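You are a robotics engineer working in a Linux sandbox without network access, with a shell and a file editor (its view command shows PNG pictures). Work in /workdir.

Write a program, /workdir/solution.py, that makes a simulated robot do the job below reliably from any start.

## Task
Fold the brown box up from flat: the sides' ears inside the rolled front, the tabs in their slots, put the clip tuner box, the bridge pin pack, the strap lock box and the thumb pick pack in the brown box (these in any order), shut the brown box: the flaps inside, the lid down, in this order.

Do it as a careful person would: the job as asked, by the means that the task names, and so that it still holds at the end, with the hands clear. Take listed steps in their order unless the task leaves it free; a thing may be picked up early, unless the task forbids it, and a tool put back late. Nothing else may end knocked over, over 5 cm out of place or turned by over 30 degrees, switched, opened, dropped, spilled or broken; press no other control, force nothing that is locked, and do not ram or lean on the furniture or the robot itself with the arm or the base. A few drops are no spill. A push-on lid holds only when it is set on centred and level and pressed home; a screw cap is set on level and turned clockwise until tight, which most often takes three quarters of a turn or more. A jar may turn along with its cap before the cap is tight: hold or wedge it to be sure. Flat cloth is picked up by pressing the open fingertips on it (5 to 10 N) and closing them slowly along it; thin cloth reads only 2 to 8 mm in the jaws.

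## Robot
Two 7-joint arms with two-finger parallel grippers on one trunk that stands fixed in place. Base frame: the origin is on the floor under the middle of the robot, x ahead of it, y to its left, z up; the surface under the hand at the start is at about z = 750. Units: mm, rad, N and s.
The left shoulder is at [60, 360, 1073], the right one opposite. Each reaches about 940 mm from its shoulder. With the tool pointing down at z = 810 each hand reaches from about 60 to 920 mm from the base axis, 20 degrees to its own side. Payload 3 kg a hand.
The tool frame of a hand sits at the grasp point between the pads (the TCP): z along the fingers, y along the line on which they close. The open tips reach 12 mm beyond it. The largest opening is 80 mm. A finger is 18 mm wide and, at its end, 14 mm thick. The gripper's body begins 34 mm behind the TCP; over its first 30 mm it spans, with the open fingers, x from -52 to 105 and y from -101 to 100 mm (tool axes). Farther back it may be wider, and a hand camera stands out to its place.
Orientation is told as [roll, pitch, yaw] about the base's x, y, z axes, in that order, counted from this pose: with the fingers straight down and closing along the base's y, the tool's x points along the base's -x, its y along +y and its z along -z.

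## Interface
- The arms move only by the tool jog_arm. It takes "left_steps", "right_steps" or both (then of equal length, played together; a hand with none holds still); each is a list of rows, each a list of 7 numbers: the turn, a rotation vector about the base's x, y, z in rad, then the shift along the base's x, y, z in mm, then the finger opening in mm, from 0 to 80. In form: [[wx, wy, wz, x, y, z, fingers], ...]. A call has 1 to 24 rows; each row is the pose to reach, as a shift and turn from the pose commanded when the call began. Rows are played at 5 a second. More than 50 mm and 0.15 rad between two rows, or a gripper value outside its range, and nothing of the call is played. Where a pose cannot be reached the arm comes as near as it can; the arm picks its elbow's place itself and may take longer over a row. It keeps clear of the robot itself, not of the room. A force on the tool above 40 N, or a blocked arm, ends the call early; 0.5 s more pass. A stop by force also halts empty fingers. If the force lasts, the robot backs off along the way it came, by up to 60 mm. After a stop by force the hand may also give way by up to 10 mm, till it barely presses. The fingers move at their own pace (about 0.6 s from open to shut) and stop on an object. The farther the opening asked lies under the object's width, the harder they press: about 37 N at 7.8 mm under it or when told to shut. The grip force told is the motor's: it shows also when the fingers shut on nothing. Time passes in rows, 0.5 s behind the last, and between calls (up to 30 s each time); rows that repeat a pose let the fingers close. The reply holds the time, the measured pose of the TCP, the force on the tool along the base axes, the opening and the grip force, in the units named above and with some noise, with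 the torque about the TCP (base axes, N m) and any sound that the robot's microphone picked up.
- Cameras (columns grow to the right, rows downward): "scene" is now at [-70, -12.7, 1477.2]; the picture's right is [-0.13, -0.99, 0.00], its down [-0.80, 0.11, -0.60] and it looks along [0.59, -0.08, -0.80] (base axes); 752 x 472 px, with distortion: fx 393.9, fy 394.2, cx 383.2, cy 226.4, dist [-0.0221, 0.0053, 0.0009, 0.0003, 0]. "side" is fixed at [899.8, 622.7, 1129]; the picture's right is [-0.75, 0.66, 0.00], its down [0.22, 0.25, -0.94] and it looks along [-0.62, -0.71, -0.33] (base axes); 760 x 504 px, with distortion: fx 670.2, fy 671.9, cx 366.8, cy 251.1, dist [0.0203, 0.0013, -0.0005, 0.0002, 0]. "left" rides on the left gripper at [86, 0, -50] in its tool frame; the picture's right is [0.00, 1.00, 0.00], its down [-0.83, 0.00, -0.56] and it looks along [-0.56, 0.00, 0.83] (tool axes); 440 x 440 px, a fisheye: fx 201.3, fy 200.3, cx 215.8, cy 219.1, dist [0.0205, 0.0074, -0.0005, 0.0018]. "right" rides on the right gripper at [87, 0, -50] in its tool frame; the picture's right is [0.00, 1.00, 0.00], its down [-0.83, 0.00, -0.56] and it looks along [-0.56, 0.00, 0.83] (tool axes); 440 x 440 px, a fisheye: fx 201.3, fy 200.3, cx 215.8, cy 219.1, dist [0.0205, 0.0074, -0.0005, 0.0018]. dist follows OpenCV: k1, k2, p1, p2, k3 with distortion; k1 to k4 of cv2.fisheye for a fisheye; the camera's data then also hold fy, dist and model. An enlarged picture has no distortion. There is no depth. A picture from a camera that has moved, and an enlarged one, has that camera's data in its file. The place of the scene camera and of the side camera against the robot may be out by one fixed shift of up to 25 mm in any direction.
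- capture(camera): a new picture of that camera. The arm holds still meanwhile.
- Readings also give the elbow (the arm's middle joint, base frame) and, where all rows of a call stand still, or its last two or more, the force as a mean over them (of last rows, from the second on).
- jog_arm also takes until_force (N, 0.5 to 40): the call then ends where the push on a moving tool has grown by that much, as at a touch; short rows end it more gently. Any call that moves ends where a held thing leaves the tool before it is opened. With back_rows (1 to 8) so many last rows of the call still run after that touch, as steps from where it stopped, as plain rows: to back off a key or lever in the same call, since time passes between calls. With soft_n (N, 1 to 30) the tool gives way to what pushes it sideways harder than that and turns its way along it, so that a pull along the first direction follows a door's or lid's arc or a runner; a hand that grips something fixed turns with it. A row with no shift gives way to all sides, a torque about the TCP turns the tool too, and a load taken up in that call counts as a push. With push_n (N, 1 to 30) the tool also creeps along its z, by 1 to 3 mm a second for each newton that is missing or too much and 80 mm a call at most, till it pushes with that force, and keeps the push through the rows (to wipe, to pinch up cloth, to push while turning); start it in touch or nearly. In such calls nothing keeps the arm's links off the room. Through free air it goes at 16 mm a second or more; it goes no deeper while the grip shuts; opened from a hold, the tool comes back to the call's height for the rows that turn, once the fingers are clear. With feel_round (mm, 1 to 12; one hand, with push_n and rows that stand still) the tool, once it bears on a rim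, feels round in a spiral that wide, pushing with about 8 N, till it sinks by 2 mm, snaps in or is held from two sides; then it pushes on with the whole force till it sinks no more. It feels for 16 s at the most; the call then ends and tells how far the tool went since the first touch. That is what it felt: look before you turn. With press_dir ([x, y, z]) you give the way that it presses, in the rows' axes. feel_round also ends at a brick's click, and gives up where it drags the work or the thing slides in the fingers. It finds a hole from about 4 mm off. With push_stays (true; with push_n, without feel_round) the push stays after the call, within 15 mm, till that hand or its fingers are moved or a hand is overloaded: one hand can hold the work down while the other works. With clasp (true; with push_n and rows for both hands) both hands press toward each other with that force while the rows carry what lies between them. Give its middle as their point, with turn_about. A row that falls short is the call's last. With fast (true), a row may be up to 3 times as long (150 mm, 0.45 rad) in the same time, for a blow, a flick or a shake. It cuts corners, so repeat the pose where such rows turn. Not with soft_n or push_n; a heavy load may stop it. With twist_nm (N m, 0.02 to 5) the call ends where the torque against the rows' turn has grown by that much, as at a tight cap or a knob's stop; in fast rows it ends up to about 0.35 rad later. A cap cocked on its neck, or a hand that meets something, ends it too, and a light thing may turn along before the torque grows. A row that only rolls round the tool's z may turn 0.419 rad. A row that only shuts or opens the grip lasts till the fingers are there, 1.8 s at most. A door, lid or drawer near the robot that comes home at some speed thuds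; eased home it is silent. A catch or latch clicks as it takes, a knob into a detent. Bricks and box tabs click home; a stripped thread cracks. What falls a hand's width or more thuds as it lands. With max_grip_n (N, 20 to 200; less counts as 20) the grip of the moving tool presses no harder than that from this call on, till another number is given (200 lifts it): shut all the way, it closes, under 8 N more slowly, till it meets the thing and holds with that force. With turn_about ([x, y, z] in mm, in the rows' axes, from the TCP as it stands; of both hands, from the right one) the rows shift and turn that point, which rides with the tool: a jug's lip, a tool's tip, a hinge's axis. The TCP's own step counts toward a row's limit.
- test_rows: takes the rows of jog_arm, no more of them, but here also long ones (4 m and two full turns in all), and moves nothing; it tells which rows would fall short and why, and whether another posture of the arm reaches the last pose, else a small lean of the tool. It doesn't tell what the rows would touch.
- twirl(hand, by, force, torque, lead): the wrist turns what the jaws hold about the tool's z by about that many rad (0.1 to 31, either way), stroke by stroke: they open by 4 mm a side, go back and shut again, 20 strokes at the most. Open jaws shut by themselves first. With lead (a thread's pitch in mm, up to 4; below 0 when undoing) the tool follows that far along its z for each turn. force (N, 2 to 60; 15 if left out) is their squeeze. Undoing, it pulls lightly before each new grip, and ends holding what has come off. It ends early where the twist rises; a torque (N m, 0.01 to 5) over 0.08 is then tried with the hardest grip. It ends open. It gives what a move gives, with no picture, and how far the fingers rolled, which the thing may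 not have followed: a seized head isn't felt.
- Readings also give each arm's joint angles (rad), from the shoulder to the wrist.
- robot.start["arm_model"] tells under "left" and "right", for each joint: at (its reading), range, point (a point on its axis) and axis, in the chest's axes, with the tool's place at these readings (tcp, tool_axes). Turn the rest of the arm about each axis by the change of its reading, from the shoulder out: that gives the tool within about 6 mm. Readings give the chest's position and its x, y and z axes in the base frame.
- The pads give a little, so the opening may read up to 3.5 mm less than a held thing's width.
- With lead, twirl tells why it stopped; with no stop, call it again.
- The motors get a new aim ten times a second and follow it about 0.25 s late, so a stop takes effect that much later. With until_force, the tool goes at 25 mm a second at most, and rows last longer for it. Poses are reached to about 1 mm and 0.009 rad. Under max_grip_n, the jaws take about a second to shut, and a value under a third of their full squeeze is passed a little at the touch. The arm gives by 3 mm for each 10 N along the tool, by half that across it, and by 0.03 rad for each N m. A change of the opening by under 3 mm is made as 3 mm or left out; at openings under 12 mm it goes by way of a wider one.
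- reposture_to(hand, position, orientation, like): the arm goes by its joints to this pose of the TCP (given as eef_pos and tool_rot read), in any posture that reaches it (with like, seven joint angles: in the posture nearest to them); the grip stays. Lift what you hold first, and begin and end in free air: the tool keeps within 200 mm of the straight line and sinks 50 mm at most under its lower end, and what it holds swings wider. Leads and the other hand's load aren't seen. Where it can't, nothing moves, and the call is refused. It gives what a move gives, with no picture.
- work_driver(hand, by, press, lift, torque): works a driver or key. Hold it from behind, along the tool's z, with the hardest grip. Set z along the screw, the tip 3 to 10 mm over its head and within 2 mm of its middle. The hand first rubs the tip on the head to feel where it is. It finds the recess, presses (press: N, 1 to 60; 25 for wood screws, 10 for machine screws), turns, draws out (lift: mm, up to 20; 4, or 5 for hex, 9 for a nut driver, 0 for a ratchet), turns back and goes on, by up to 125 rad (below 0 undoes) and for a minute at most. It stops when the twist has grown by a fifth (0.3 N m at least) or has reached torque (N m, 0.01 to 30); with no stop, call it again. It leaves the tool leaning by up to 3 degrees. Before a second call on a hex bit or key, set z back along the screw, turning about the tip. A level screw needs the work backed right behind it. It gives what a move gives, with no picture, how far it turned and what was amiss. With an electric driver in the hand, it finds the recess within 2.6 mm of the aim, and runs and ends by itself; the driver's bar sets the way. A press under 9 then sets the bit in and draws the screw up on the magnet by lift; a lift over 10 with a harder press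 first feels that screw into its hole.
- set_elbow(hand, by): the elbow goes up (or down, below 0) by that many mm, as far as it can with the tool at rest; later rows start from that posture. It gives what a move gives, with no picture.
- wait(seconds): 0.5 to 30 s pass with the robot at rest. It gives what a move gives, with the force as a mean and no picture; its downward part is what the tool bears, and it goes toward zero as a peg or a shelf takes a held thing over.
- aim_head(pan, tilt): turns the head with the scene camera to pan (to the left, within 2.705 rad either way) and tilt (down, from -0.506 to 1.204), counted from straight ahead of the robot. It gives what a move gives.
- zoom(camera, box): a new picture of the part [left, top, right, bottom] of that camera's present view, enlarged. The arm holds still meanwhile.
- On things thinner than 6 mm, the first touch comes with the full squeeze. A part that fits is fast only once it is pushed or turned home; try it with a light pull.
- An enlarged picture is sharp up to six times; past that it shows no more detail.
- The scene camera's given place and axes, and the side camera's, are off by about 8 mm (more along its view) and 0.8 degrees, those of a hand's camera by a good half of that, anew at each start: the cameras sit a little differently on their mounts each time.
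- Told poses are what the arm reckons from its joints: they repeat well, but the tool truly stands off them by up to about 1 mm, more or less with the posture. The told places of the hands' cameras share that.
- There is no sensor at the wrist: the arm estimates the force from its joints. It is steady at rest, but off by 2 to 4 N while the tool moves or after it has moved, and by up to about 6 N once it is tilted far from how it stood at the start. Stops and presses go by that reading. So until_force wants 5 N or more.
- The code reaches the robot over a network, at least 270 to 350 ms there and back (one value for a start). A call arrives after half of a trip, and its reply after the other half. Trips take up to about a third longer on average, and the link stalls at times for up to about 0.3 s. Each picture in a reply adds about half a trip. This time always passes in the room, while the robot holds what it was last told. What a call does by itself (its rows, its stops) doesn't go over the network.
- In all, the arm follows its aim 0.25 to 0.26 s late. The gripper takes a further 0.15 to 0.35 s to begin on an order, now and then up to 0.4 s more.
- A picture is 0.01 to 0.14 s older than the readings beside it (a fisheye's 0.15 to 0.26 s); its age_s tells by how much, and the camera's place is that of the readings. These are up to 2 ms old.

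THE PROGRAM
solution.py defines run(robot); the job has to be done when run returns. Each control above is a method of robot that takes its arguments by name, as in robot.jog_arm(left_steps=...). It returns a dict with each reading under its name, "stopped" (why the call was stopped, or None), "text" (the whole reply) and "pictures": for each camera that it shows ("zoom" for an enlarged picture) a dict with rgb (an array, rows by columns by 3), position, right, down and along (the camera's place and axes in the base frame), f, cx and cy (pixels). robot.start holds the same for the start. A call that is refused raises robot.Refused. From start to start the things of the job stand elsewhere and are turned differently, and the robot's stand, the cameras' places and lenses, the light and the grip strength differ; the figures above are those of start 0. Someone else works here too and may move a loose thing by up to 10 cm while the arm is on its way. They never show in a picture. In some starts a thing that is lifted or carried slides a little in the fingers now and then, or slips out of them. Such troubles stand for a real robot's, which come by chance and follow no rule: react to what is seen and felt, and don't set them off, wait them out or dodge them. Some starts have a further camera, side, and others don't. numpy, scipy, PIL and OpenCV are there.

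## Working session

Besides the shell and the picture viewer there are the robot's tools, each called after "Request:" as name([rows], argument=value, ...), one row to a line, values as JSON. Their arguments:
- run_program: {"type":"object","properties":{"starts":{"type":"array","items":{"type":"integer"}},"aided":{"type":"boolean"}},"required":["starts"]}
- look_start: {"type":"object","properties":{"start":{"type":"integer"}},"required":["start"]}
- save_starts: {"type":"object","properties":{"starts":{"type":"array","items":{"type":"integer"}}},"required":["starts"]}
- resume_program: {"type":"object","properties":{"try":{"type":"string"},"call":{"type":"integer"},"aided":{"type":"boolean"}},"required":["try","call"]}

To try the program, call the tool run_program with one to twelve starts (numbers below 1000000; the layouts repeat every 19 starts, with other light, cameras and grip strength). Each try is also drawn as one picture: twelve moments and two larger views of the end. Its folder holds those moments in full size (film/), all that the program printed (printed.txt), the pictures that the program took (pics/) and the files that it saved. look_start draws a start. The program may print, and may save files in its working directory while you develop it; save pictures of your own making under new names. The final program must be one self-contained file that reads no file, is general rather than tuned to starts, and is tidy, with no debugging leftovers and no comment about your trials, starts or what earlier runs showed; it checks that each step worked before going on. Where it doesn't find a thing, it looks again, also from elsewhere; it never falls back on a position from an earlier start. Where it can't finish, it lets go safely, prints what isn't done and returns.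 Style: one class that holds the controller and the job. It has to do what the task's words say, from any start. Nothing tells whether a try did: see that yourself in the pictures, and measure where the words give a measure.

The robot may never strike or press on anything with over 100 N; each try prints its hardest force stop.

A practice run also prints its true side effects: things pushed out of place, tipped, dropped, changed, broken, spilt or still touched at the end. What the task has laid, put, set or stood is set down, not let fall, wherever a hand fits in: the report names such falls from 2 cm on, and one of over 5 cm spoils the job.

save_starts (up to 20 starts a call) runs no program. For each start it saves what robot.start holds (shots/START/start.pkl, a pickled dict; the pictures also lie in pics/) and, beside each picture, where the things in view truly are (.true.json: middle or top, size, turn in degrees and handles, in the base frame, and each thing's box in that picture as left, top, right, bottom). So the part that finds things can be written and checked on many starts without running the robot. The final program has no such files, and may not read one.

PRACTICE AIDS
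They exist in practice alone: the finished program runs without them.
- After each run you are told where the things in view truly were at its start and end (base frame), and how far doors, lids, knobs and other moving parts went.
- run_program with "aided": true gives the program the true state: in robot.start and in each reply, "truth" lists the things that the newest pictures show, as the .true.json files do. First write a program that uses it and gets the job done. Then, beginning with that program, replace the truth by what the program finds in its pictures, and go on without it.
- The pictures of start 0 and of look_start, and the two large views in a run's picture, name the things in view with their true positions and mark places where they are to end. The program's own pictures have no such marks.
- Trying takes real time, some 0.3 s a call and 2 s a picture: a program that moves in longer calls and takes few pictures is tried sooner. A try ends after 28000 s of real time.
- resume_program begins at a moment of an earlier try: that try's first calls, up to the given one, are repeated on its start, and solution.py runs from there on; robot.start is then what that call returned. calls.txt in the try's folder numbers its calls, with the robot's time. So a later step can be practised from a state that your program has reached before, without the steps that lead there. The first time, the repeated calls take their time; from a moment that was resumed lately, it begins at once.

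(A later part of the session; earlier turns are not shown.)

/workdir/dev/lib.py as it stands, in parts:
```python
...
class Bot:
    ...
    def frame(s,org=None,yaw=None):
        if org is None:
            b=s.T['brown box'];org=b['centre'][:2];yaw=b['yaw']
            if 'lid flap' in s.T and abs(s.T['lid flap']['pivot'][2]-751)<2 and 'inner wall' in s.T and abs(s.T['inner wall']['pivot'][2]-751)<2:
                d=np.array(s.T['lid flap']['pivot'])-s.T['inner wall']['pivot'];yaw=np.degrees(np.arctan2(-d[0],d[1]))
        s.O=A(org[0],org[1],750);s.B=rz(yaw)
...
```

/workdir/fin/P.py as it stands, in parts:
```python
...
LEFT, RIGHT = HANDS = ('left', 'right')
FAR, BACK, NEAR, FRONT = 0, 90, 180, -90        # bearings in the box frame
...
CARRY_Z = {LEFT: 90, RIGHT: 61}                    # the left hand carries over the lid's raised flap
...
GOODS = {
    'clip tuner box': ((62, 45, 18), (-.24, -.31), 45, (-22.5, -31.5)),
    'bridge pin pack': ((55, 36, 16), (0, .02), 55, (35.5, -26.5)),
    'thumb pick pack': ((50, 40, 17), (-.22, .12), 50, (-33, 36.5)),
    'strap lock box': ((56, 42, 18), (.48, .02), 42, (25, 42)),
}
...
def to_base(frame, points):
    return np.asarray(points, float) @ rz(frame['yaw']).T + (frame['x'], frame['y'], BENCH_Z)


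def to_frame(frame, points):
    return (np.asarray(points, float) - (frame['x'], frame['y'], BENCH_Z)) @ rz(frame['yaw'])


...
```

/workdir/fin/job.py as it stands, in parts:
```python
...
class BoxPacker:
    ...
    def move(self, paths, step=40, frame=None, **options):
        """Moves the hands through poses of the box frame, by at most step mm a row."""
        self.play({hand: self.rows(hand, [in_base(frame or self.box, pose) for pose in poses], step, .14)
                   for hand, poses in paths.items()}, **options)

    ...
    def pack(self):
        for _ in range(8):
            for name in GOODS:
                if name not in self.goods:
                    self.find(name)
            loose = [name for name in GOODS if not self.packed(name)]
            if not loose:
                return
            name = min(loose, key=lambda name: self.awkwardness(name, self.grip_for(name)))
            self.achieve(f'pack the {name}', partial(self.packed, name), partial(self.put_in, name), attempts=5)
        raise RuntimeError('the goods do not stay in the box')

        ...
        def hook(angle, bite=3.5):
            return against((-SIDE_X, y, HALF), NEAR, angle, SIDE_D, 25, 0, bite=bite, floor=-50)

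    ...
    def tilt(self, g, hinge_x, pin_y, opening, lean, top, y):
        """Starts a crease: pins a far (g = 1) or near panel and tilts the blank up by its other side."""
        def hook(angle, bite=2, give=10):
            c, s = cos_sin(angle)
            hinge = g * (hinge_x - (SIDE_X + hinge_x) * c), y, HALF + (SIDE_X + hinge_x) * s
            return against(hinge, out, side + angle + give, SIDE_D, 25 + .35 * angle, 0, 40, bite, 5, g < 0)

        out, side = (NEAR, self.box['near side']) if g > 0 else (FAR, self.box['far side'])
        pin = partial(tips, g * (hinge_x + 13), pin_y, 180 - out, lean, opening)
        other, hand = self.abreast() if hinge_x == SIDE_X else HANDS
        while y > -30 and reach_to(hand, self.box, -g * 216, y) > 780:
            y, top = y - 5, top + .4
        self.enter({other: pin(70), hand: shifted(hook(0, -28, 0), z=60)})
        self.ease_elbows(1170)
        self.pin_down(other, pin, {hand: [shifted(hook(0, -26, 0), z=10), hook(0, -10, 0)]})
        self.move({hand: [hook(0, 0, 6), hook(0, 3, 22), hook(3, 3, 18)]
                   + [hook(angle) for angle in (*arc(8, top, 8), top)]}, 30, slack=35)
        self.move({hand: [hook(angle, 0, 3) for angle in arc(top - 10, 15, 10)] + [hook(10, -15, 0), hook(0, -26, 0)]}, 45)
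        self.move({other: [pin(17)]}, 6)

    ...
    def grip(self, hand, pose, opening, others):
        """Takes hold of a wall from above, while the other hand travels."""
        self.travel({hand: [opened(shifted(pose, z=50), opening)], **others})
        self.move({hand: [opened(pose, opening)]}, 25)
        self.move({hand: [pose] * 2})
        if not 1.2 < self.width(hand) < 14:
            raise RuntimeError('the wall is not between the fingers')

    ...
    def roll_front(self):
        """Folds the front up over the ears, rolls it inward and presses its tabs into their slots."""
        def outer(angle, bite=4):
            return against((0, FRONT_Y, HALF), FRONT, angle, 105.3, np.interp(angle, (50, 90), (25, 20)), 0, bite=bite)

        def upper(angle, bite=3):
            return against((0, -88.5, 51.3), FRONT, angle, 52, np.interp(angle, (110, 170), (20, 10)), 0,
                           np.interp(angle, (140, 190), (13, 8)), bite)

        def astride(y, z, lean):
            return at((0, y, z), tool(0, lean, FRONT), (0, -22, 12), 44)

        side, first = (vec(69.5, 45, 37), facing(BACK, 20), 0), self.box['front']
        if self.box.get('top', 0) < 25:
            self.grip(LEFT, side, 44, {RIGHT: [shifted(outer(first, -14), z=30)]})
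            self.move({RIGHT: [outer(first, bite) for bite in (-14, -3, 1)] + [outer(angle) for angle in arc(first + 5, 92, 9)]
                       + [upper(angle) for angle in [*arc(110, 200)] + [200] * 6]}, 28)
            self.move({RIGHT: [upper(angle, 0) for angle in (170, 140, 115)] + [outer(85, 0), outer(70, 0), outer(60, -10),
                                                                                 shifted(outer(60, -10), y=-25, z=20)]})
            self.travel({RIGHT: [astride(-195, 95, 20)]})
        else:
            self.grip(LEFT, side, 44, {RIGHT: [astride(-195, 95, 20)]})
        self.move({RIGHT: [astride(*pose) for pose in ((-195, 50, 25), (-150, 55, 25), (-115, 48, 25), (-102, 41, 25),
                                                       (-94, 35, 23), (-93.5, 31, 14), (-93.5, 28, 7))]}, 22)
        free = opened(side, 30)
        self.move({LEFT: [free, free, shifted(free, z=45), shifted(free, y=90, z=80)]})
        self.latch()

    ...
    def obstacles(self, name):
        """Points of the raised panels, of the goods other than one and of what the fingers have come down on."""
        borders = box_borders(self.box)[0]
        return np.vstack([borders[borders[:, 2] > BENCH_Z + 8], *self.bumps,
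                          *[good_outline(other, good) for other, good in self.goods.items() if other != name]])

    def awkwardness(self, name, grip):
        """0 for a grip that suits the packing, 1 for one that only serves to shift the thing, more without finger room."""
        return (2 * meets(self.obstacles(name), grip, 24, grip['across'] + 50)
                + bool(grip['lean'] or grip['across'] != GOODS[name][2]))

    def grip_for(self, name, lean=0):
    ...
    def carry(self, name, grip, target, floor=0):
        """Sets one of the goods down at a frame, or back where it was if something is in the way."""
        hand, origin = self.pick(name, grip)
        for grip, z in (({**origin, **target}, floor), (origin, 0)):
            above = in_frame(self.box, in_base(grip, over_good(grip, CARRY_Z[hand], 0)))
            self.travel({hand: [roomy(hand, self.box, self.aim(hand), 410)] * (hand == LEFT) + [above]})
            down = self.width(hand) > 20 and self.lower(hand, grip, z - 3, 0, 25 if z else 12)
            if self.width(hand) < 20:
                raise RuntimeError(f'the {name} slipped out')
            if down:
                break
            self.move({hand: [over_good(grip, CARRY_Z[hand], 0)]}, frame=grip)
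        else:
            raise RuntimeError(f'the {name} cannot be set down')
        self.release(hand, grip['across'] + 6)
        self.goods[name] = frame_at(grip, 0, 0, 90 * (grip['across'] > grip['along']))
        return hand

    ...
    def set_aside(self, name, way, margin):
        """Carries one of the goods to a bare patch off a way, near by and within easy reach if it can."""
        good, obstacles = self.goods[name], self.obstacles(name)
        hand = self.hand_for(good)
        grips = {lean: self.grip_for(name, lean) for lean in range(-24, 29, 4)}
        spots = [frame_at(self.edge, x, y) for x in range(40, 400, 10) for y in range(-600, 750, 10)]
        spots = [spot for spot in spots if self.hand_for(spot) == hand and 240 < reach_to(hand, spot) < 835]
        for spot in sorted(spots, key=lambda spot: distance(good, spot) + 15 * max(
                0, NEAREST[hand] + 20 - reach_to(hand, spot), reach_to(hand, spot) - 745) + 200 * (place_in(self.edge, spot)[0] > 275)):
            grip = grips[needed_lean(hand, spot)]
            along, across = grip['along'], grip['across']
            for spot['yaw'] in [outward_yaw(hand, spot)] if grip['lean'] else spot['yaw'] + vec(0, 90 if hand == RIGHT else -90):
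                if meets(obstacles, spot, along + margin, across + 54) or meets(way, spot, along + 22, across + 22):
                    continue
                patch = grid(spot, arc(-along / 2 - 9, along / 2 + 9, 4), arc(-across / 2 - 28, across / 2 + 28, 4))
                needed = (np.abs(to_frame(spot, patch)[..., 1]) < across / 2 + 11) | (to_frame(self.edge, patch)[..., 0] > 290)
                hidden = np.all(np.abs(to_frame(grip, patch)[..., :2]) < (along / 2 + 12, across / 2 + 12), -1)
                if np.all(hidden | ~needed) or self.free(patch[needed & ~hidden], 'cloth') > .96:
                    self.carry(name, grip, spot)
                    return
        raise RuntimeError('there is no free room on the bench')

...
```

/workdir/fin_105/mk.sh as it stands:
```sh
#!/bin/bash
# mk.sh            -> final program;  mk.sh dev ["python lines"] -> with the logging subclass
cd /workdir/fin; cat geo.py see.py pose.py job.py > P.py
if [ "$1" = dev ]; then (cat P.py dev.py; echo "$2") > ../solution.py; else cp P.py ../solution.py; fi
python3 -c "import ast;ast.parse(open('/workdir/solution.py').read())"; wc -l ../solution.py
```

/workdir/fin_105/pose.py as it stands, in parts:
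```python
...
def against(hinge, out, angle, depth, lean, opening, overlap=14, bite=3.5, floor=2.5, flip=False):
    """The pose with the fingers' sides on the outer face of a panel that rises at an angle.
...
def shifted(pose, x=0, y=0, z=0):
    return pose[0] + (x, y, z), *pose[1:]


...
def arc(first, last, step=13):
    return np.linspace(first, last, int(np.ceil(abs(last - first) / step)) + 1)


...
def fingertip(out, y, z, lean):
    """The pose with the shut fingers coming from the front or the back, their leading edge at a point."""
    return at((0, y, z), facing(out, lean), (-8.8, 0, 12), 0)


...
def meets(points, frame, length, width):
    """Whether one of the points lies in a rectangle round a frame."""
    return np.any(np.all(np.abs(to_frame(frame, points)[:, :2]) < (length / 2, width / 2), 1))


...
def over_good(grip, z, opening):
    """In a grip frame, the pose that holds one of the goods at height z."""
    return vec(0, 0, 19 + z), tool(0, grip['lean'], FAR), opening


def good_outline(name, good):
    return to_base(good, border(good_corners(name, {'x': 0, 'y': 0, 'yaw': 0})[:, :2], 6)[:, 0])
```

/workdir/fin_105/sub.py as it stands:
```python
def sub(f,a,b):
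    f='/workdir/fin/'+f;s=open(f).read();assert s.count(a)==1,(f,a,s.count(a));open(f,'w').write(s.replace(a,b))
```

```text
truly, parts that move: largest hex key turns from 0 (shut) to 180 (open) degrees: -0 at the start, -0 to -0 on the way, -0 at the end; brown box lid flap turns from 90 (shut) to 0 (open) degrees: 0 at the start, -0.1 to 118.7 on the way, 87.4 at the end; second hex key turns from 0 (shut) to 180 (open) degrees: -0 at the start, -0 to -0 on the way, -0 at the end; third hex key turns from 0 (shut) to 180 (open) degrees: -0 at the start, -0 to -0 on the way, -0 at the end; smallest hex key turns from 0 (shut) to 180 (open) degrees: -0 at the start, -0 to -0 on the way, -0 at the end; brown box right lid wing turns from 90 (shut) to 0 (open) degrees: -0 at the start, -0.1 to 169.6 on the way, 90.1 at the end; brown box lid turns from 90 (shut) to 0 (open) degrees: -0 at the start, -2.2 to 92.7 on the way, 92.7 at the end; brown box right front ear turns from 90 (shut) to 0 (open) degrees: 0 at the start, -59.4 to 90.3 on the way, 89.6 at the end
Trouble while trying to clear the way: the clip tuner box has moved
Trouble while trying to fold the far wing: stopped in row 3 (right hand): the force on the tool passed its limit at 40 N (the readings are from after the stop); the commanded pose is now the measured one

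start 162: the program ran to its end; ended at 814 s after 394 calls; force stops 0; side effects: none; picture: runs/107_start162/film.png
truly, at the start (base frame, mm): brown box middle [371.0, -71.0, 751.0], turned 18.0 degrees; clip tuner box middle [270.0, -312.0, 759.0], turned -87.0 degrees; brown box inside top [370.0, -70.0, 753.0], turned 18.0 degrees; bridge pin pack middle [370.0, 397.0, 758.0], turned -150.0 degrees; strap lock box middle [412.0, -322.0, 759.0], turned -11.0 degrees; thumb pick pack middle [420.0, 295.0, 758.0], turned -64.0 degrees; cross screwdriver middle [545.0, 270.0, 765.0], turned -97.0 degrees; largest hex key middle [627.0, 280.0, 765.0], turned to -0.0 degrees (shut 0.0, open 180.0); felt polishing block middle [630.0, 120.0, 763.0], turned -18.0 degrees; second hex key middle [633.0, 286.0, 765.0], turned to -0.0 degrees (shut 0.0, open 180.0); third hex key middle [637.0, 292.0, 765.0], turned to -0.0 degrees (shut 0.0, open 180.0); folding hex key set middle [635.0, 280.0, 761.0], turned -78.0 degrees; smallest hex key middle [641.0, 297.0, 765.0], turned to -0.0 degrees (shut 0.0, open 180.0); felt oiling block middle [612.0, 30.0, 763.0], turned 18.0 degrees; brown box right lid wing middle [380.0, 175.0, 751.0], turned to 0.0 degrees (shut 90.0, open 0.0); brown box right back ear middle [425.0, 68.0, 751.0], turned to 0.0 degrees (shut 90.0, open 0.0)
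truly, at the end (base frame, mm): brown box middle [411.0, -53.0, 751.0], turned 0.0 degrees; clip tuner box middle [390.0, -85.0, 762.0], turned 179.0 degrees; brown box inside top [411.0, -52.0, 753.0], turned 0.0 degrees; bridge pin pack middle [445.0, -80.0, 761.0], turned -90.0 degrees; strap lock box middle [439.0, -11.0, 762.0], turned 1.0 degrees; thumb pick pack middle [376.0, -16.0, 761.0], turned -89.0 degrees; brown box wall top middle [411.0, -142.0, 802.0], turned to 87.3 degrees (shut 90.0, open 0.0); brown box right front ear middle [451.0, -142.0, 777.0], turned to 89.6 degrees (shut 90.0, open 0.0); brown box front wall middle [411.0, -145.0, 777.0], turned to 89.4 degrees (shut 90.0, open 0.0); brown box inner wall middle [411.0, -138.0, 777.0], turned to 91.9 degrees (shut 90.0, open 0.0); brown box lid flap middle [411.0, -134.0, 775.0], turned to 86.1 degrees (shut 90.0, open 0.0); brown box left front ear middle [371.0, -141.0, 777.0], turned to 89.6 degrees (shut 90.0, open 0.0); cross screwdriver middle [545.0, 270.0, 765.0], turned -97.0 degrees; brown box lid middle [411.0, -47.0, 799.0], turned to 93.7 degrees (shut 90.0, open 0.0); brown box right side middle [480.0, -53.0, 777.0], turned to 89.9 degrees (shut 90.0, open 0.0); brown box right lid wing middle [476.0, -50.0, 779.0], turned to 90.1 degrees (shut 90.0, open 0.0)
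truly, parts that move: largest hex key turns from 0 (shut) to 180 (open) degrees: -0 at the start, -0 to -0 on the way, -0 at the end; second hex key turns from 0 (shut) to 180 (open) degrees: -0 at the start, -0 to -0 on the way, -0 at the end; third hex key turns from 0 (shut) to 180 (open) degrees: -0 at the start, -0 to -0 on the way, -0 at the end; smallest hex key turns from 0 (shut) to 180 (open) degrees: -0 at the start, -0 to -0 on the way, -0 at the end; brown box right lid wing turns from 90 (shut) to 0 (open) degrees: 0 at the start, -0.1 to 170.6 on the way, 90.1 at the end; brown box right back ear turns from 90 (shut) to 0 (open) degrees: 0 at the start, -56.2 to 91.2 on the way, 90.4 at the end; brown box wall top turns from 90 (shut) to 0 (open) degrees: -0 at the start, -0 to 97.5 on the way, 87.3 at the end; brown box front wall turns from 90 (shut) to 0 (open) degrees: -0 at the start, -0.1 to 90.2 on the way, 89.4 at the end
Trouble while trying to pack the bridge pin pack: the bridge pin pack is not between the fingers

start 140: the program ran to its end; ended at 814 s after 384 calls; force stops 0; side effects: none; picture: runs/107_start140/film.png
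truly, at the start (base frame, mm): brown box middle [380.0, -32.0, 751.0], turned 13.0 degrees; clip tuner box middle [329.0, -283.0, 759.0], turned -60.0 degrees; brown box inside top [380.0, -30.0, 753.0], turned 13.0 degrees; bridge pin pack middle [331.0, 388.0, 758.0], turned 23.0 degrees; strap lock box middle [520.0, -325.0, 759.0], turned -98.0 degrees; thumb pick pack middle [502.0, 308.0, 758.0], turned -118.0 degrees; cross screwdriver middle [595.0, 270.0, 765.0], turned -97.0 degrees; brown box right lid wing middle [410.0, 213.0, 751.0], turned to 0.0 degrees (shut 90.0, open 0.0); brown box right back ear middle [446.0, 103.0, 751.0], turned to 0.0 degrees (shut 90.0, open 0.0); largest hex key middle [677.0, 280.0, 765.0], turned to -0.0 degrees (shut 0.0, open 180.0); brown box lid middle [329.0, 191.0, 751.0], turned to 0.0 degrees (shut 90.0, open 0.0); second hex key middle [683.0, 286.0, 765.0], turned to -0.0 degrees (shut 0.0, open 180.0); third hex key middle [687.0, 291.0, 765.0], turned to -0.0 degrees (shut 0.0, open 180.0); folding hex key set middle [685.0, 280.0, 761.0], turned -78.0 degrees; smallest hex key middle [691.0, 297.0, 765.0], turned to -0.0 degrees (shut 0.0, open 180.0); felt polishing block middle [680.0, 120.0, 763.0], turned -18.0 degrees
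truly, at the end (base frame, mm): brown box middle [437.0, -41.0, 751.0], turned 0.0 degrees; clip tuner box middle [411.0, -72.0, 762.0], turned 180.0 degrees; brown box inside top [437.0, -39.0, 753.0], turned 0.0 degrees; bridge pin pack middle [471.0, -67.0, 761.0], turned 89.0 degrees; strap lock box middle [460.0, 1.0, 762.0], turned -179.0 degrees; thumb pick pack middle [402.0, -4.0, 761.0], turned -90.0 degrees; brown box wall top middle [437.0, -130.0, 802.0], turned to 87.7 degrees (shut 90.0, open 0.0); brown box right front ear middle [476.0, -130.0, 777.0], turned to 89.6 degrees (shut 90.0, open 0.0); brown box front wall middle [437.0, -133.0, 777.0], turned to 89.4 degrees (shut 90.0, open 0.0); brown box inner wall middle [437.0, -126.0, 777.0], turned to 91.5 degrees (shut 90.0, open 0.0); brown box lid flap middle [437.0, -121.0, 774.0], turned to 85.6 degrees (shut 90.0, open 0.0); brown box left front ear middle [397.0, -129.0, 777.0], turned to 89.6 degrees (shut 90.0, open 0.0); cross screwdriver middle [595.0, 270.0, 765.0], turned -97.0 degrees; brown box lid middle [437.0, -34.0, 798.0], turned to 94.2 degrees (shut 90.0, open 0.0); brown box right side middle [506.0, -41.0, 777.0], turned to 89.6 degrees (shut 90.0, open 0.0); brown box right lid wing middle [501.0, -37.0, 778.0], turned to 90.0 degrees (shut 90.0, open 0.0)
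truly, parts that move: brown box right lid wing turns from 90 (shut) to 0 (open) degrees: 0 at the start, 0 to 172 on the way, 90 at the end; brown box right back ear turns from 90 (shut) to 0 (open) degrees: 0 at the start, -56.3 to 90.9 on the way, 90.1 at the end; largest hex key turns from 0 (shut) to 180 (open) degrees: -0 at the start, -0 to -0 on the way, -0 at the end; brown box lid turns from 90 (shut) to 0 (open) degrees: 0 at the start, -2.9 to 94.2 on the way, 94.2 at the end; second hex key turns from 0 (shut) to 180 (open) degrees: -0 at the start, -0 to -0 on the way, -0 at the end; third hex key turns from 0 (shut) to 180 (open) degrees: -0 at the start, -0 to -0 on the way, -0 at the end; smallest hex key turns from 0 (shut) to 180 (open) degrees: -0 at the start, -0 to -0 on the way, -0 at the end; brown box wall top turns from 90 (shut) to 0 (open) degrees: -0 at the start, -0.1 to 97.2 on the way, 87.7 at the end

start 157: the program ran to its end; ended at 768 s after 388 calls; force stops 0; side effects: none; picture: runs/107_start157/film.png
truly, at the start (base frame, mm): brown box middle [330.0, 4.0, 751.0], turned -17.0 degrees; clip tuner box middle [317.0, -297.0, 759.0], turned -78.0 degrees; brown box inside top [330.0, 6.0, 753.0], turned -17.0 degrees; bridge pin pack middle [290.0, 462.0, 758.0], turned -162.0 degrees; strap lock box middle [409.0, -273.0, 759.0], turned -159.0 degrees; thumb pick pack middle [458.0, 434.0, 758.0], turned -90.0 degrees; microfibre cloth middle [637.0, -202.0, 753.0], its own corners [[502.0, -90.0, 753.0], [523.0, -328.0, 754.0], [764.0, -309.0, 753.0], [743.0, -71.0, 753.0]], 100% lying open; cross screwdriver middle [545.0, 320.0, 765.0], turned -97.0 degrees; largest hex key middle [626.0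, 331.0, 765.0], turned to -0.0 degrees (shut 0.0, open 180.0); brown box lid flap middle [425.0, 325.0, 751.0], turned to 0.0 degrees (shut 90.0, open 0.0); second hex key middle [632.0, 336.0, 765.0], turned to -0.0 degrees (shut 0.0, open 180.0); third hex key middle [637.0, 342.0, 765.0], turned to -0.0 degrees (shut 0.0, open 180.0); smallest hex key middle [641.0, 348.0, 765.0], turned to -0.0 degrees (shut 0.0, open 180.0); folding hex key set middle [635.0, 330.0, 761.0], turned -78.0 degrees; brown box right lid wing middle [476.0, 202.0, 751.0], turned to 0.0 degrees (shut 90.0, open 0.0); brown box lid middle [395.0, 223.0, 751.0], turned to 0.0 degrees (shut 90.0, open 0.0)
truly, at the end (base frame, mm): brown box middle [411.0, -52.0, 751.0], turned 0.0 degrees; clip tuner box middle [385.0, -84.0, 762.0], turned -180.0 degrees; brown box inside top [411.0, -50.0, 753.0], turned 0.0 degrees; bridge pin pack middle [447.0, -78.0, 761.0], turned -90.0 degrees; strap lock box middle [431.0, -10.0, 762.0], turned 179.0 degrees; thumb pick pack middle [377.0, -15.0, 761.0], turned -93.0 degrees; brown box wall top middle [411.0, -140.0, 802.0], turned to 87.7 degrees (shut 90.0, open 0.0); brown box right front ear middle [451.0, -140.0, 777.0], turned to 89.6 degrees (shut 90.0, open 0.0); brown box front wall middle [411.0, -143.0, 777.0], turned to 89.4 degrees (shut 90.0, open 0.0); brown box inner wall middle [411.0, -136.0, 777.0], turned to 91.5 degrees (shut 90.0, open 0.0); brown box lid flap middle [411.0, -132.0, 775.0], turned to 85.8 degrees (shut 90.0, open 0.0); cross screwdriver middle [545.0, 320.0, 765.0], turned -97.0 degrees; brown box left front ear middle [372.0, -140.0, 777.0], turned to 89.6 degrees (shut 90.0, open 0.0); brown box lid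 middle [411.0, -45.0, 799.0], turned to 94.0 degrees (shut 90.0, open 0.0); brown box right side middle [480.0, -51.0, 777.0], turned to 89.9 degrees (shut 90.0, open 0.0); brown box right lid wing middle [476.0, -47.0, 779.0], turned to 90.0 degrees (shut 90.0, open 0.0)
truly, parts that move: largest hex key turns from 0 (shut) to 180 (open) degrees: -0 at the start, -0 to -0 on the way, -0 at the end; brown box lid flap turns from 90 (shut) to 0 (open) degrees: 0 at the start, -0.1 to 118 on the way, 85.8 at the end; second hex key turns from 0 (shut) to 180 (open) degrees: -0 at the start, -0 to -0 on the way, -0 at the end; third hex key turns from 0 (shut) to 180 (open) degrees: -0 at the start, -0 to -0 on the way, -0 at the end; smallest hex key turns from 0 (shut) to 180 (open) degrees: -0 at the start, -0 to -0 on the way, -0 at the end; brown box right lid wing turns from 90 (shut) to 0 (open) degrees: 0 at the start, 0 to 170.9 on the way, 90 at the end; brown box lid turns from 90 (shut) to 0 (open) degrees: 0 at the start, -2 to 94 on the way, 94 at the end; brown box right front ear turns from 90 (shut) to 0 (open) degrees: -0 at the start, -59.9 to 90.8 on the way, 89.6 at the end
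Trouble while trying to pack the strap lock box: the strap lock box has moved
```

```bash
cd /workdir/runs; tail -32 107_start143/log.txt | cut -c1-200; echo; sed -n '/MARK.*edge/,/near wing 18/p' 107_start150/log.txt | cut -c1-220; for s in 133 141; do sed -n '/MARK.*near side and far side/,/near back ear/p' 107_start$s/log.txt | cut -c1-200; done; cd ../fin; python3 show.py 107 150 -t 1 -p trouble >/dev/null
```

```text
  look 510.9 at(159,-40,0.3) moved(-1,-1,0.3) err(1.4,-0.4,0.3) fbe=87 nbe=86 q0.85 F3,3 
MARK 514.1 fold the near back ear and far back ear 85,85
  shot 1 flap fr=90 to=88 in=92 li=-2 fl=0 fs=89 fw=90 ffe=90 ns=89 nfe=90 [ -1. -12.  66.] 0.0
  flap True [2.  4.2 5.7]
  look 552.4 at(196,-41,-0.6) moved(-4,-1,-0.6) err(0.8,-0.9,-0.7) fl=56/62 q0.83 F3,3 
MARK 555.6 fold the flap 62
  spot tpp True 130 0.80 at(19,411,89) err(3.7,0.2,-2.5) 
  spot tpp True 80 0.87 at(-35,39,92) err(1.3,2.6,0.5) 
  look 582.3 at(196,-41,-0.7) moved(-0,0,-0.2) err(0.8,-0.7,-0.8) q0.81 F4,3 
MARK 585.5 pack the thumb pick pack 
  park ctb from(-138,-272,4) to(-34,-170,26) lean28
  spot ctb True 130 0.91 at(-137,-273,94) err(-0.5,-0.1,0.0) 
  look 615.2 at(196,-40,-0.8) moved(-1,0,-0.0) err(0.3,-0.2,-0.8) q0.84 F2,4 
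  park ctb from(-137,-274,4) to(-33,-170,26) lean28
  spot ctb True 130 0.91 at(-137,-274,94) err(0.5,0.9,0.0) 
  look 646.1 at(196,-40,-0.7) moved(0,0,0.0) err(0.4,-0.1,-0.8) q0.83 F2,3 
  park ctb from(-137,-274,4) to(-34,-170,26) lean28
  spot ctb True 130 0.91 at(-137,-274,94) err(0.5,-0.1,0.0) 
  ! 660.4 pick:1405 stopped in row 2 (right hand): the held thing left the tool; the commanded pose is now the
     l[ 35 390 192] w80.0 F[0 2 1] q[-1.8  1.1  1.8  2.6 -1.1  1.3 -0.7] r[-136 -273   80] w11.2 F[0 0 1] q[-1.1 -0.9  1.6  2.9  1.   1.3 -0.6]
  TROUBLE the clip tuner box slipped out
     l[ 35 389 192] w80.0 F[0 2 0] q[-1.8  1.1  1.8  2.6 -1.1  1.3 -0.7] r[ -34 -171   80] w0.0 F[ 0 -1 -1] q[-1.2 -0.9  1.8  2.5  0.9  1.3 -0.7]
  shot 2 trouble fr=89 to=88 in=91 fl=62 fs=89 fw=90 ffe=90 ns=89 nfe=90 [-0.  0.  1.] 1.0
  look 671.0 at(196,-40,-0.7) moved(-0,-0,0.0) err(0.2,-0.1,-0.8) q0.82 F3,2 
  park ctb from(-137,-269,8) to(-34,-170,26) lean28
  spot ctb True 130 0.91 at(-137,-270,97) err(0.3,0.5,0.0) 
  look 704.0 at(196,-39,-0.8) moved(-0,1,-0.1) err(0.1,0.5,0.1) q0.82 F2,3 
  park ctb from(-137,-271,7) to(-33,-171,26) lean28
  spot ctb True 130 0.91 at(-137,-272,97) err(0.3,0.5,0.0) 
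  look 737.1 at(196,-39,-0.7) moved(0,0,0.1) err(0.5,0.8,-0.8) q0.82 F3,3 
  shot 3 end fr=89 to=88 in=91 li=-2 fl=62 fw=90 ffe=90 nfe=90 [-0. -1.  1.] 1.0
END 746.3 68

MARK 146.7 bring the blank to the bench's edge 
  look 166.2 at(98,-40,-0.6) moved(2,-0,-0.0) err(0.6,0.7,0.0) ns=39 q0.92 F25,5  l+0.2/24N
MARK 168.8 fold the near side 44
  look 183.2 at(159,-42,-0.9) moved(-1,-1,0.9) err(0.5,1.0,-0.3) q0.96 F3,2 
MARK 185.8 push the blank back 
  ! 193.3 tilt:1186 elbow right 24 -> [-207.9, -208.0, 1181.8]
     l[84 30 83] w80.0 F[1 0 2] q[-0.5  1.3  1.4  2.  -1.2  1.3 -1.8] r[-143   59   78] w0.0 F[-1 -2 -1] q[-0.3 -1.1  1.9  2.6  1.4  0.6  0.5]
  look 209.7 at(161,-43,-0.4) moved(2,-1,0.5) err(0.7,0.3,-0.8) fs=15 q0.85 F23,7  l+0.0/22N
MARK 212.3 fold the far side 16
  look 231.8 at(161,-42,-0.2) moved(-0,1,0.3) err(0.5,0.9,-0.5) fs=48/48 q0.96 F6,20  r+0.1/18N
MARK 234.4 fold the far side 50
  ! 247.0 tilt:1188 stopped in row 3 (right hand): the force on the tool passed its limit at 40 N (the reading
     l[ 80 240  16] w59.8 F[2 1 3] q[-1.1  1.3  1.2  2.4 -1.5  1.2 -1.9] r[-96  72  18] w0.0 F[-1 -1 -2] q[-0.8 -0.8  2.3  2.5  1.1  0.1  0.5]
  TROUBLE stopped in row 3 (right hand): the force on the tool passed its limit at 40 N (t
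     l[ 80 240  16] w59.8 F[2 1 3] q[-1.1  1.3  1.2  2.4 -1.5  1.2 -1.9] r[-96  72  18] w0.0 F[-1 -1 -2] q[-0.8 -0.8  2.3  2.5  1.1  0.1  0.5]
  shot 2 trouble ba=1 li=-0 fl=0 fw=1 fbe=1 ns=49 nw=0 nbe=1 [ 8. -2.  4.] 2.0
  look 257.5 at(170,-43,0.8) moved(9,-1,1.0) err(-0.0,1.1,-0.6) fw=-1/-0 q0.96 F23,3  l+0.4/22N
  park ctb from(127,-217,12) to(136,-237,89) lean0
  spot ctb True 130 0.93 at(133,-216,13) err(4.2,-0.7,0.5) 
  look 283.2 at(171,-43,0.8) moved(0,0,0.0) err(0.1,1.1,-0.5) q0.97 F3,4 
  ! 291.8 tilt:1186 elbow right 48 -> [-196.2, -195.1, 1191.2]
     l[ 79 240  82] w59.8 F[ 1 -1  4] q[-1.1  1.2  1.4  2.4 -1.4  1.3 -1.9] r[-142   72   79] w0.0 F[-1 -1  1] q[-0.3 -1.1  1.9  2.6  1.3  0.6  0.5]
  look 308.1 at(176,-45,1.9) moved(5,-2,1.1) err(0.5,0.9,-0.5) fw=17/17 q0.96 F23,7  l+0.3/22N
MARK 310.7 fold the far wing 18
  ! 318.3 enter:815 left hand out of reach, approached as far as the arm can: row 1 elbow left -55 -> [138.0, 358.1, 1390.1]
     l[-78 205  83] w59.8 F[1 0 1] q[-1.4  0.1  1.9  3.  -0.8  0.2  1.3] r[134  62  78] w0.0 F[ 0  1 -1] q[-1.7 -1.1  2.   1.6  1.1  1.6  0. ]
  ! 319.5 tilt:1186 left hand out of reach, approached as far as the arm can: row 1 elbow left -55 -> [141.0, 362.0, 1389.2]
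     l[-78 205  82] w59.8 F[2 0 3] q[-1.4  0.1  1.9  3.  -0.9  0.2  1.4] r[134  62  78] w0.0 F[-1  1 -1] q[-1.7 -1.1  2.   1.6  1.1  1.6  0. ]
  look 335.9 at(176,-45,2.1) moved(0,0,0.2) err(0.6,1.3,-0.3) nw=18 q0.95 F33,2  l+0.5/27N
MARK 338.4 fold the near wing 18
MARK 395.2 fold the near side and far side 82,82
  look 422.4 at(151,-122,1.4) moved(-1,-5,-0.1) err(-0.8,-2.8,-0.6) ffe=84/79 nfe=84/83 q0.76 F21,4  l+0.7/20N
MARK 425.7 fold the near front ear and far front ear 84,84
  look 452.6 at(151,-120,0.6) moved(-1,1,-0.8) err(-0.3,-2.4,-0.4) fr=20/18 q0.72 F3,23  r+0.4/22N
MARK 455.8 fold the front 18
  ! 507.9 press:1324 heard: click, click stopped in row 14 (right hand): the held thing left the tool; the commanded pose is now th
  look 523.1 at(148,-104,0.4) moved(-2,-1,-0.2) err(0.3,-0.4,-0.6) fr=90/90 to=90/81 in=90/98 q0.69 F3,23 
MARK 530.0 roll the front in 52,52,64
  look 563.0 at(149,-116,0.8) moved(-1,0,0.8) err(0.4,-1.0,-0.1) to=90/79 in=90/100 fbe=85 nbe=84 q0.81 F4,3 
MARK 566.2 fold the near back ear and far back ear 85,85
MARK 296.0 fold the near side and far side 82,82
  look 322.8 at(104,-109,2.8) moved(0,-0,0.0) err(-0.2,0.4,-0.6) ffe=84/79 nfe=84/83 q0.92 F20,4  l+0.1/19N
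MARK 326.0 fold the near front ear and far front ear 84,84
  look 352.1 at(107,-110,3.0) moved(2,-1,0.2) err(-0.1,-0.6,-0.4) fr=18/17 q0.87 F5,28  r-0.3/25N
MARK 355.1 fold the front 18
  ! 399.8 press:1324 heard: click, click
  look 413.8 at(108,-94,3.4) moved(2,-1,0.4) err(1.4,-0.6,-0.0) fr=90/90 to=90/82 in=90/97 q0.80 F4,8 
MARK 416.7 roll the front in 52,52,64
  look 449.5 at(99,-107,0.4) moved(-1,0,0.4) err(1.7,-1.2,0.0) to=90/80 fbe=85 nbe=86 q0.82 F3,4 
MARK 452.6 fold the near back ear and far back ear 85,85
```

View /tmp/v.png

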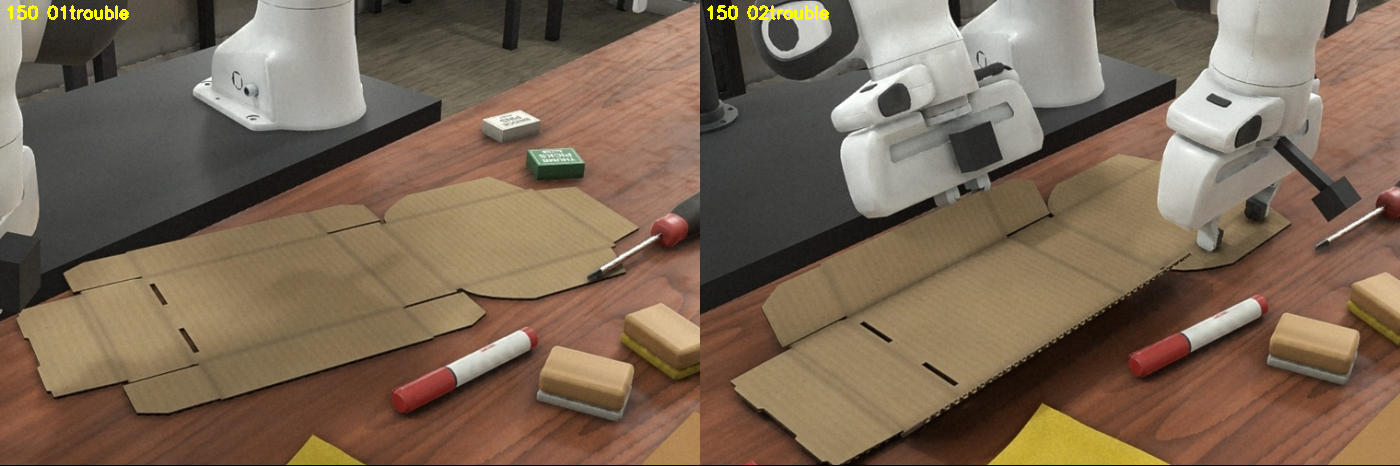

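```bash
cd /workdir/fin; cp -r /workdir/fin /workdir/fin_107; cat > e7.py <<'E'
from sub import sub
sub('job.py', "shifted(hook(0, -28, 0), z=60)", "shifted(hook(0, -24, 0), z=60)")
sub('job.py', "[shifted(hook(0, -26, 0), z=10), hook(0, -10, 0)]", "[shifted(hook(0, -21, 0), z=13), hook(0, -10, 0)]")
sub('job.py', "[hook(10, -15, 0), hook(0, -26, 0)]}, 45)", "[hook(10, -15, 0), shifted(hook(0, -21, 0), z=6)]}, 45)")
sub('job.py', """            return against((0, -88.5, 51.3), FRONT, angle, 52, np.interp(angle, (110, 170), (20, 10)), 0,
                           np.interp(angle, (140, 190), (13, 8)), bite)
""", """            return against((0, -88.5, 51.3), FRONT, angle, 52, 20, 0, 13, bite)
""")
sub('job.py', """                       + [upper(angle) for angle in [*arc(110, 200)] + [200] * 6]}, 28)
            self.move({RIGHT: [upper(angle, 0) for angle in (170, 140, 115)] + [outer(85, 0), outer(70, 0), outer(60, -10),
                                                                                 shifted(outer(60, -10), y=-25, z=20)]})
""", """                       + [upper(110), upper(125)] + [fingertip(FRONT, -65, z, 10) for z in [72, 62, 55] + [50.5] * 6]}, 28)
            self.move({RIGHT: [fingertip(FRONT, -65, 65, 10), upper(130, 0), upper(115, 0), outer(85, 0), outer(70, 0),
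                               outer(60, -10), shifted(outer(60, -10), y=-25, z=20)]})
""")
sub('pose.py', '''def good_outline(''', '''def cramps(points, grip, margin=0):
    """Whether one of the points lies where the fingers or the gripper's body go in a grip frame."""
    place, axes, _ = over_good(grip, 0, 0)
    x, y, z = ((to_frame(grip, points) - place) @ axes).T
    return meets(points, grip, 24 + margin, grip['across'] + 50) or np.any((abs(x) < 45) & (abs(y) < 110) & (z < -37))


def good_outline(''')
sub('job.py', """        return (2 * meets(self.obstacles(name), grip, 24, grip['across'] + 50)
                + bool(grip['lean'] or grip['across'] != GOODS[name][2]))
""", """        return 2 * cramps(self.obstacles(name), grip) + bool(grip['lean'] or grip['across'] != GOODS[name][2])
""")
sub('job.py', "if meets(obstacles, spot, along + margin, across + 54) or meets(way,", "if cramps(obstacles, {**grip, **spot}, along + margin - 24) or meets(way,")
sub('job.py', """                break
            self.move({hand: [over_good(grip, CARRY_Z[hand], 0)]}, frame=grip)
""", """                break
            self.bumps.append(to_base(grip, (0, 0, 0)))
            self.move({hand: [over_good(grip, CARRY_Z[hand], 0)]}, frame=grip)
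""")
sub('job.py', "partial(self.put_in, name), attempts=5)", "partial(self.put_in, name), attempts=8)")
sub('pose.py', "def cramps(points, grip, margin=0):", "def cramps(points, grip, length=24):")
sub('pose.py', "meets(points, grip, 24 + margin, grip['across'] + 50)", "meets(points, grip, length, grip['across'] + 52)")
sub('job.py', "along + margin - 24)", "along + margin)")
E
python3 e7.py; ./mk.sh; python3 ksim.py 2>&1 | tail -50; grep -E 'MARK.*front 18' ../runs/107_start133/log.txt; grep -n ' 455.8 ' ../runs/107_start133/calls.txt; grep -n ' 355.1 ' ../runs/107_start141/calls.txt; grep -n ' 585.5 ' ../runs/107_start143/calls.txt
```

```text
1570 ../solution.py
0 work(465,-114) t=661 end=-376 bridg(66,398)>(110,470)L0 thumb(194,428)>(190,480)L0 C336,-162++ r:far side16 r:far wing18
     near back ear 85: arms=8,fold_ear1260
1 work(467,-79) t=585 end=-380 C336,-162++ l:push blank bac r:far side16 r:far wing18
     near back ear 85: arms=10,fold_ear1260
2 work(465,-63) t=656 end=-332 bridg(203,415)>(200,420)L0 strap(265,-193)>(260,-240)L0 thumb(59,341)>(110,420)L4 C336,-162++ r:far side16 r:far wing18
     near back ear 85: arms=11,fold_ear1260
3 work(465,-103) t=627 end=-356 clip (91,-237)>(90,-260)L0 C336,-162++ bridg(50,443)>(110,440)L12 r:far side16 r:far wing18
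     near back ear 85: arms=8,fold_ear1260
4 work(426,-79) t=684 end=-384 thumb(154,428)>(160,450)L0 bridg(48,409)>(160,530)L28 C336,-162++ clip (84,-269)>(130,-290)L8 r:far side16 r:far wing18
     near back ear 85: arms=10,fold_ear1260
5 work(376,-43) t=662 end=-360 strap(193,-277)>(190,-300)L0 clip (101,-301)>(260,-310)L20 C280,10+- bridg(74,458)>(180,500)L28 r:far side16 r:far wing18 l:near wing18 l:flap62
6 work(465,-32) t=611 end=-384 clip (54,-244)>(80,-260)L0 C120,-162-+ r:far side16 r:far wing18
7 work(426,-35) t=668 end=-368 thumb(236,340)>(270,380)L0 clip (63,-251)>(130,-270)L12 C120,-162-+ thumb(270,380)>(270,400)L0 bridg(65,420)>(160,430)L24 r:far side16 r:far wing18 l:flap62
8 work(466,-107) t=608 end=-344 C336,-162++ r:far side16 r:far wing18
     near back ear 85: arms=8,fold_ear1260
9 work(567,-49) t=557 end=-416 C336,-162++
10 work(377,-80) t=673 end=-340 thumb(203,366)>(210,400)L0 strap(195,-251)>(190,-260)L0 clip (53,-241)>(260,-270)L28 C120,-70-+ bridg(153,468)>(210,470)L12 l:push blank bac r:far side16 r:far wing18 l:near wing18 l:flap62
     near front ear84: r=0.01,4,fold_ear1260
     front18: sing=-0.19,r,pin_down1164
     near back ear 85: arms=11,fold_ear1260
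11 work(465,-125) t=638 end=-324 strap(230,-219)>(230,-250)L0 C336,-162++ bridg(71,453)>(110,450)L4 l:push blank bac r:far side16 r:far wing18
     near back ear 85: arms=7,fold_ear1260
12 work(426,-74) t=636 end=-344 strap(177,-266)>(180,-270)L0 C192,10-+ clip (100,-267)>(140,-270)L4 r:far side16 r:far wing18 l:near wing18
     near back ear 85: arms=10,fold_ear1260
13 work(465,8) t=620 end=-408 thumb(63,246)>(120,420)L0 bridg(60,398)>(90,500)L8 C192,-162++ r:far side16 r:far wing18 l:near wing18
14 work(426,-77) t=661 end=-348 bridg(142,401)>(160,490)L0 thumb(222,367)>(270,470)L0 C120,-162-+ r:far side16 r:far wing18 l:near wing18
     near back ear 85: arms=10,fold_ear1260
15 work(466,-55) t=608 end=-368 clip (66,-216)>(70,-260)L0 C192,10-+ r:far side16 r:far wing18
     bring blank to: r=0.02,1,push_sid1133
     near back ear 85: arms=12,fold_ear1260
16 work(490,-41) t=845 end=-350 bridg(122,398)>(40,420)L-8 thumb(223,330)>(110,420)L-16 C336,-70-+ clip (57,-285)>(280,-220)L0 thumb(110,420)>(70,390)L-8
     far side50: arms=9,enter822
     far wing18: r=0.0,2,tilt1195
     roll front in52: arms=5,roll_fro1320 r=0.0,5,go_home834 err=52,go_home835 sing=-0.55,r,go_home834
17 work(376,-43) t=700 end=-368 strap(229,-312)>(230,-320)L0 clip (116,-269)>(300,-270)L8 C280,10+- bridg(79,427)>(180,490)L28 thumb(171,374)>(210,370)L4 r:far side16 r:far wing18 l:near wing18 l:flap62
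18 work(426,-75) t=690 end=-332 thumb(243,455)>(270,540)L0 clip (78,-257)>(110,-270)L4 bridg(89,480)>(160,570)L12 C336,-162++ r:far side16 r:far wing18
     near back ear 85: arms=10,fold_ear1260
MARK 455.8 fold the front 18
203:203 455.8 s wait
165:165 355.1 s wait
258:258 585.5 s wait
```

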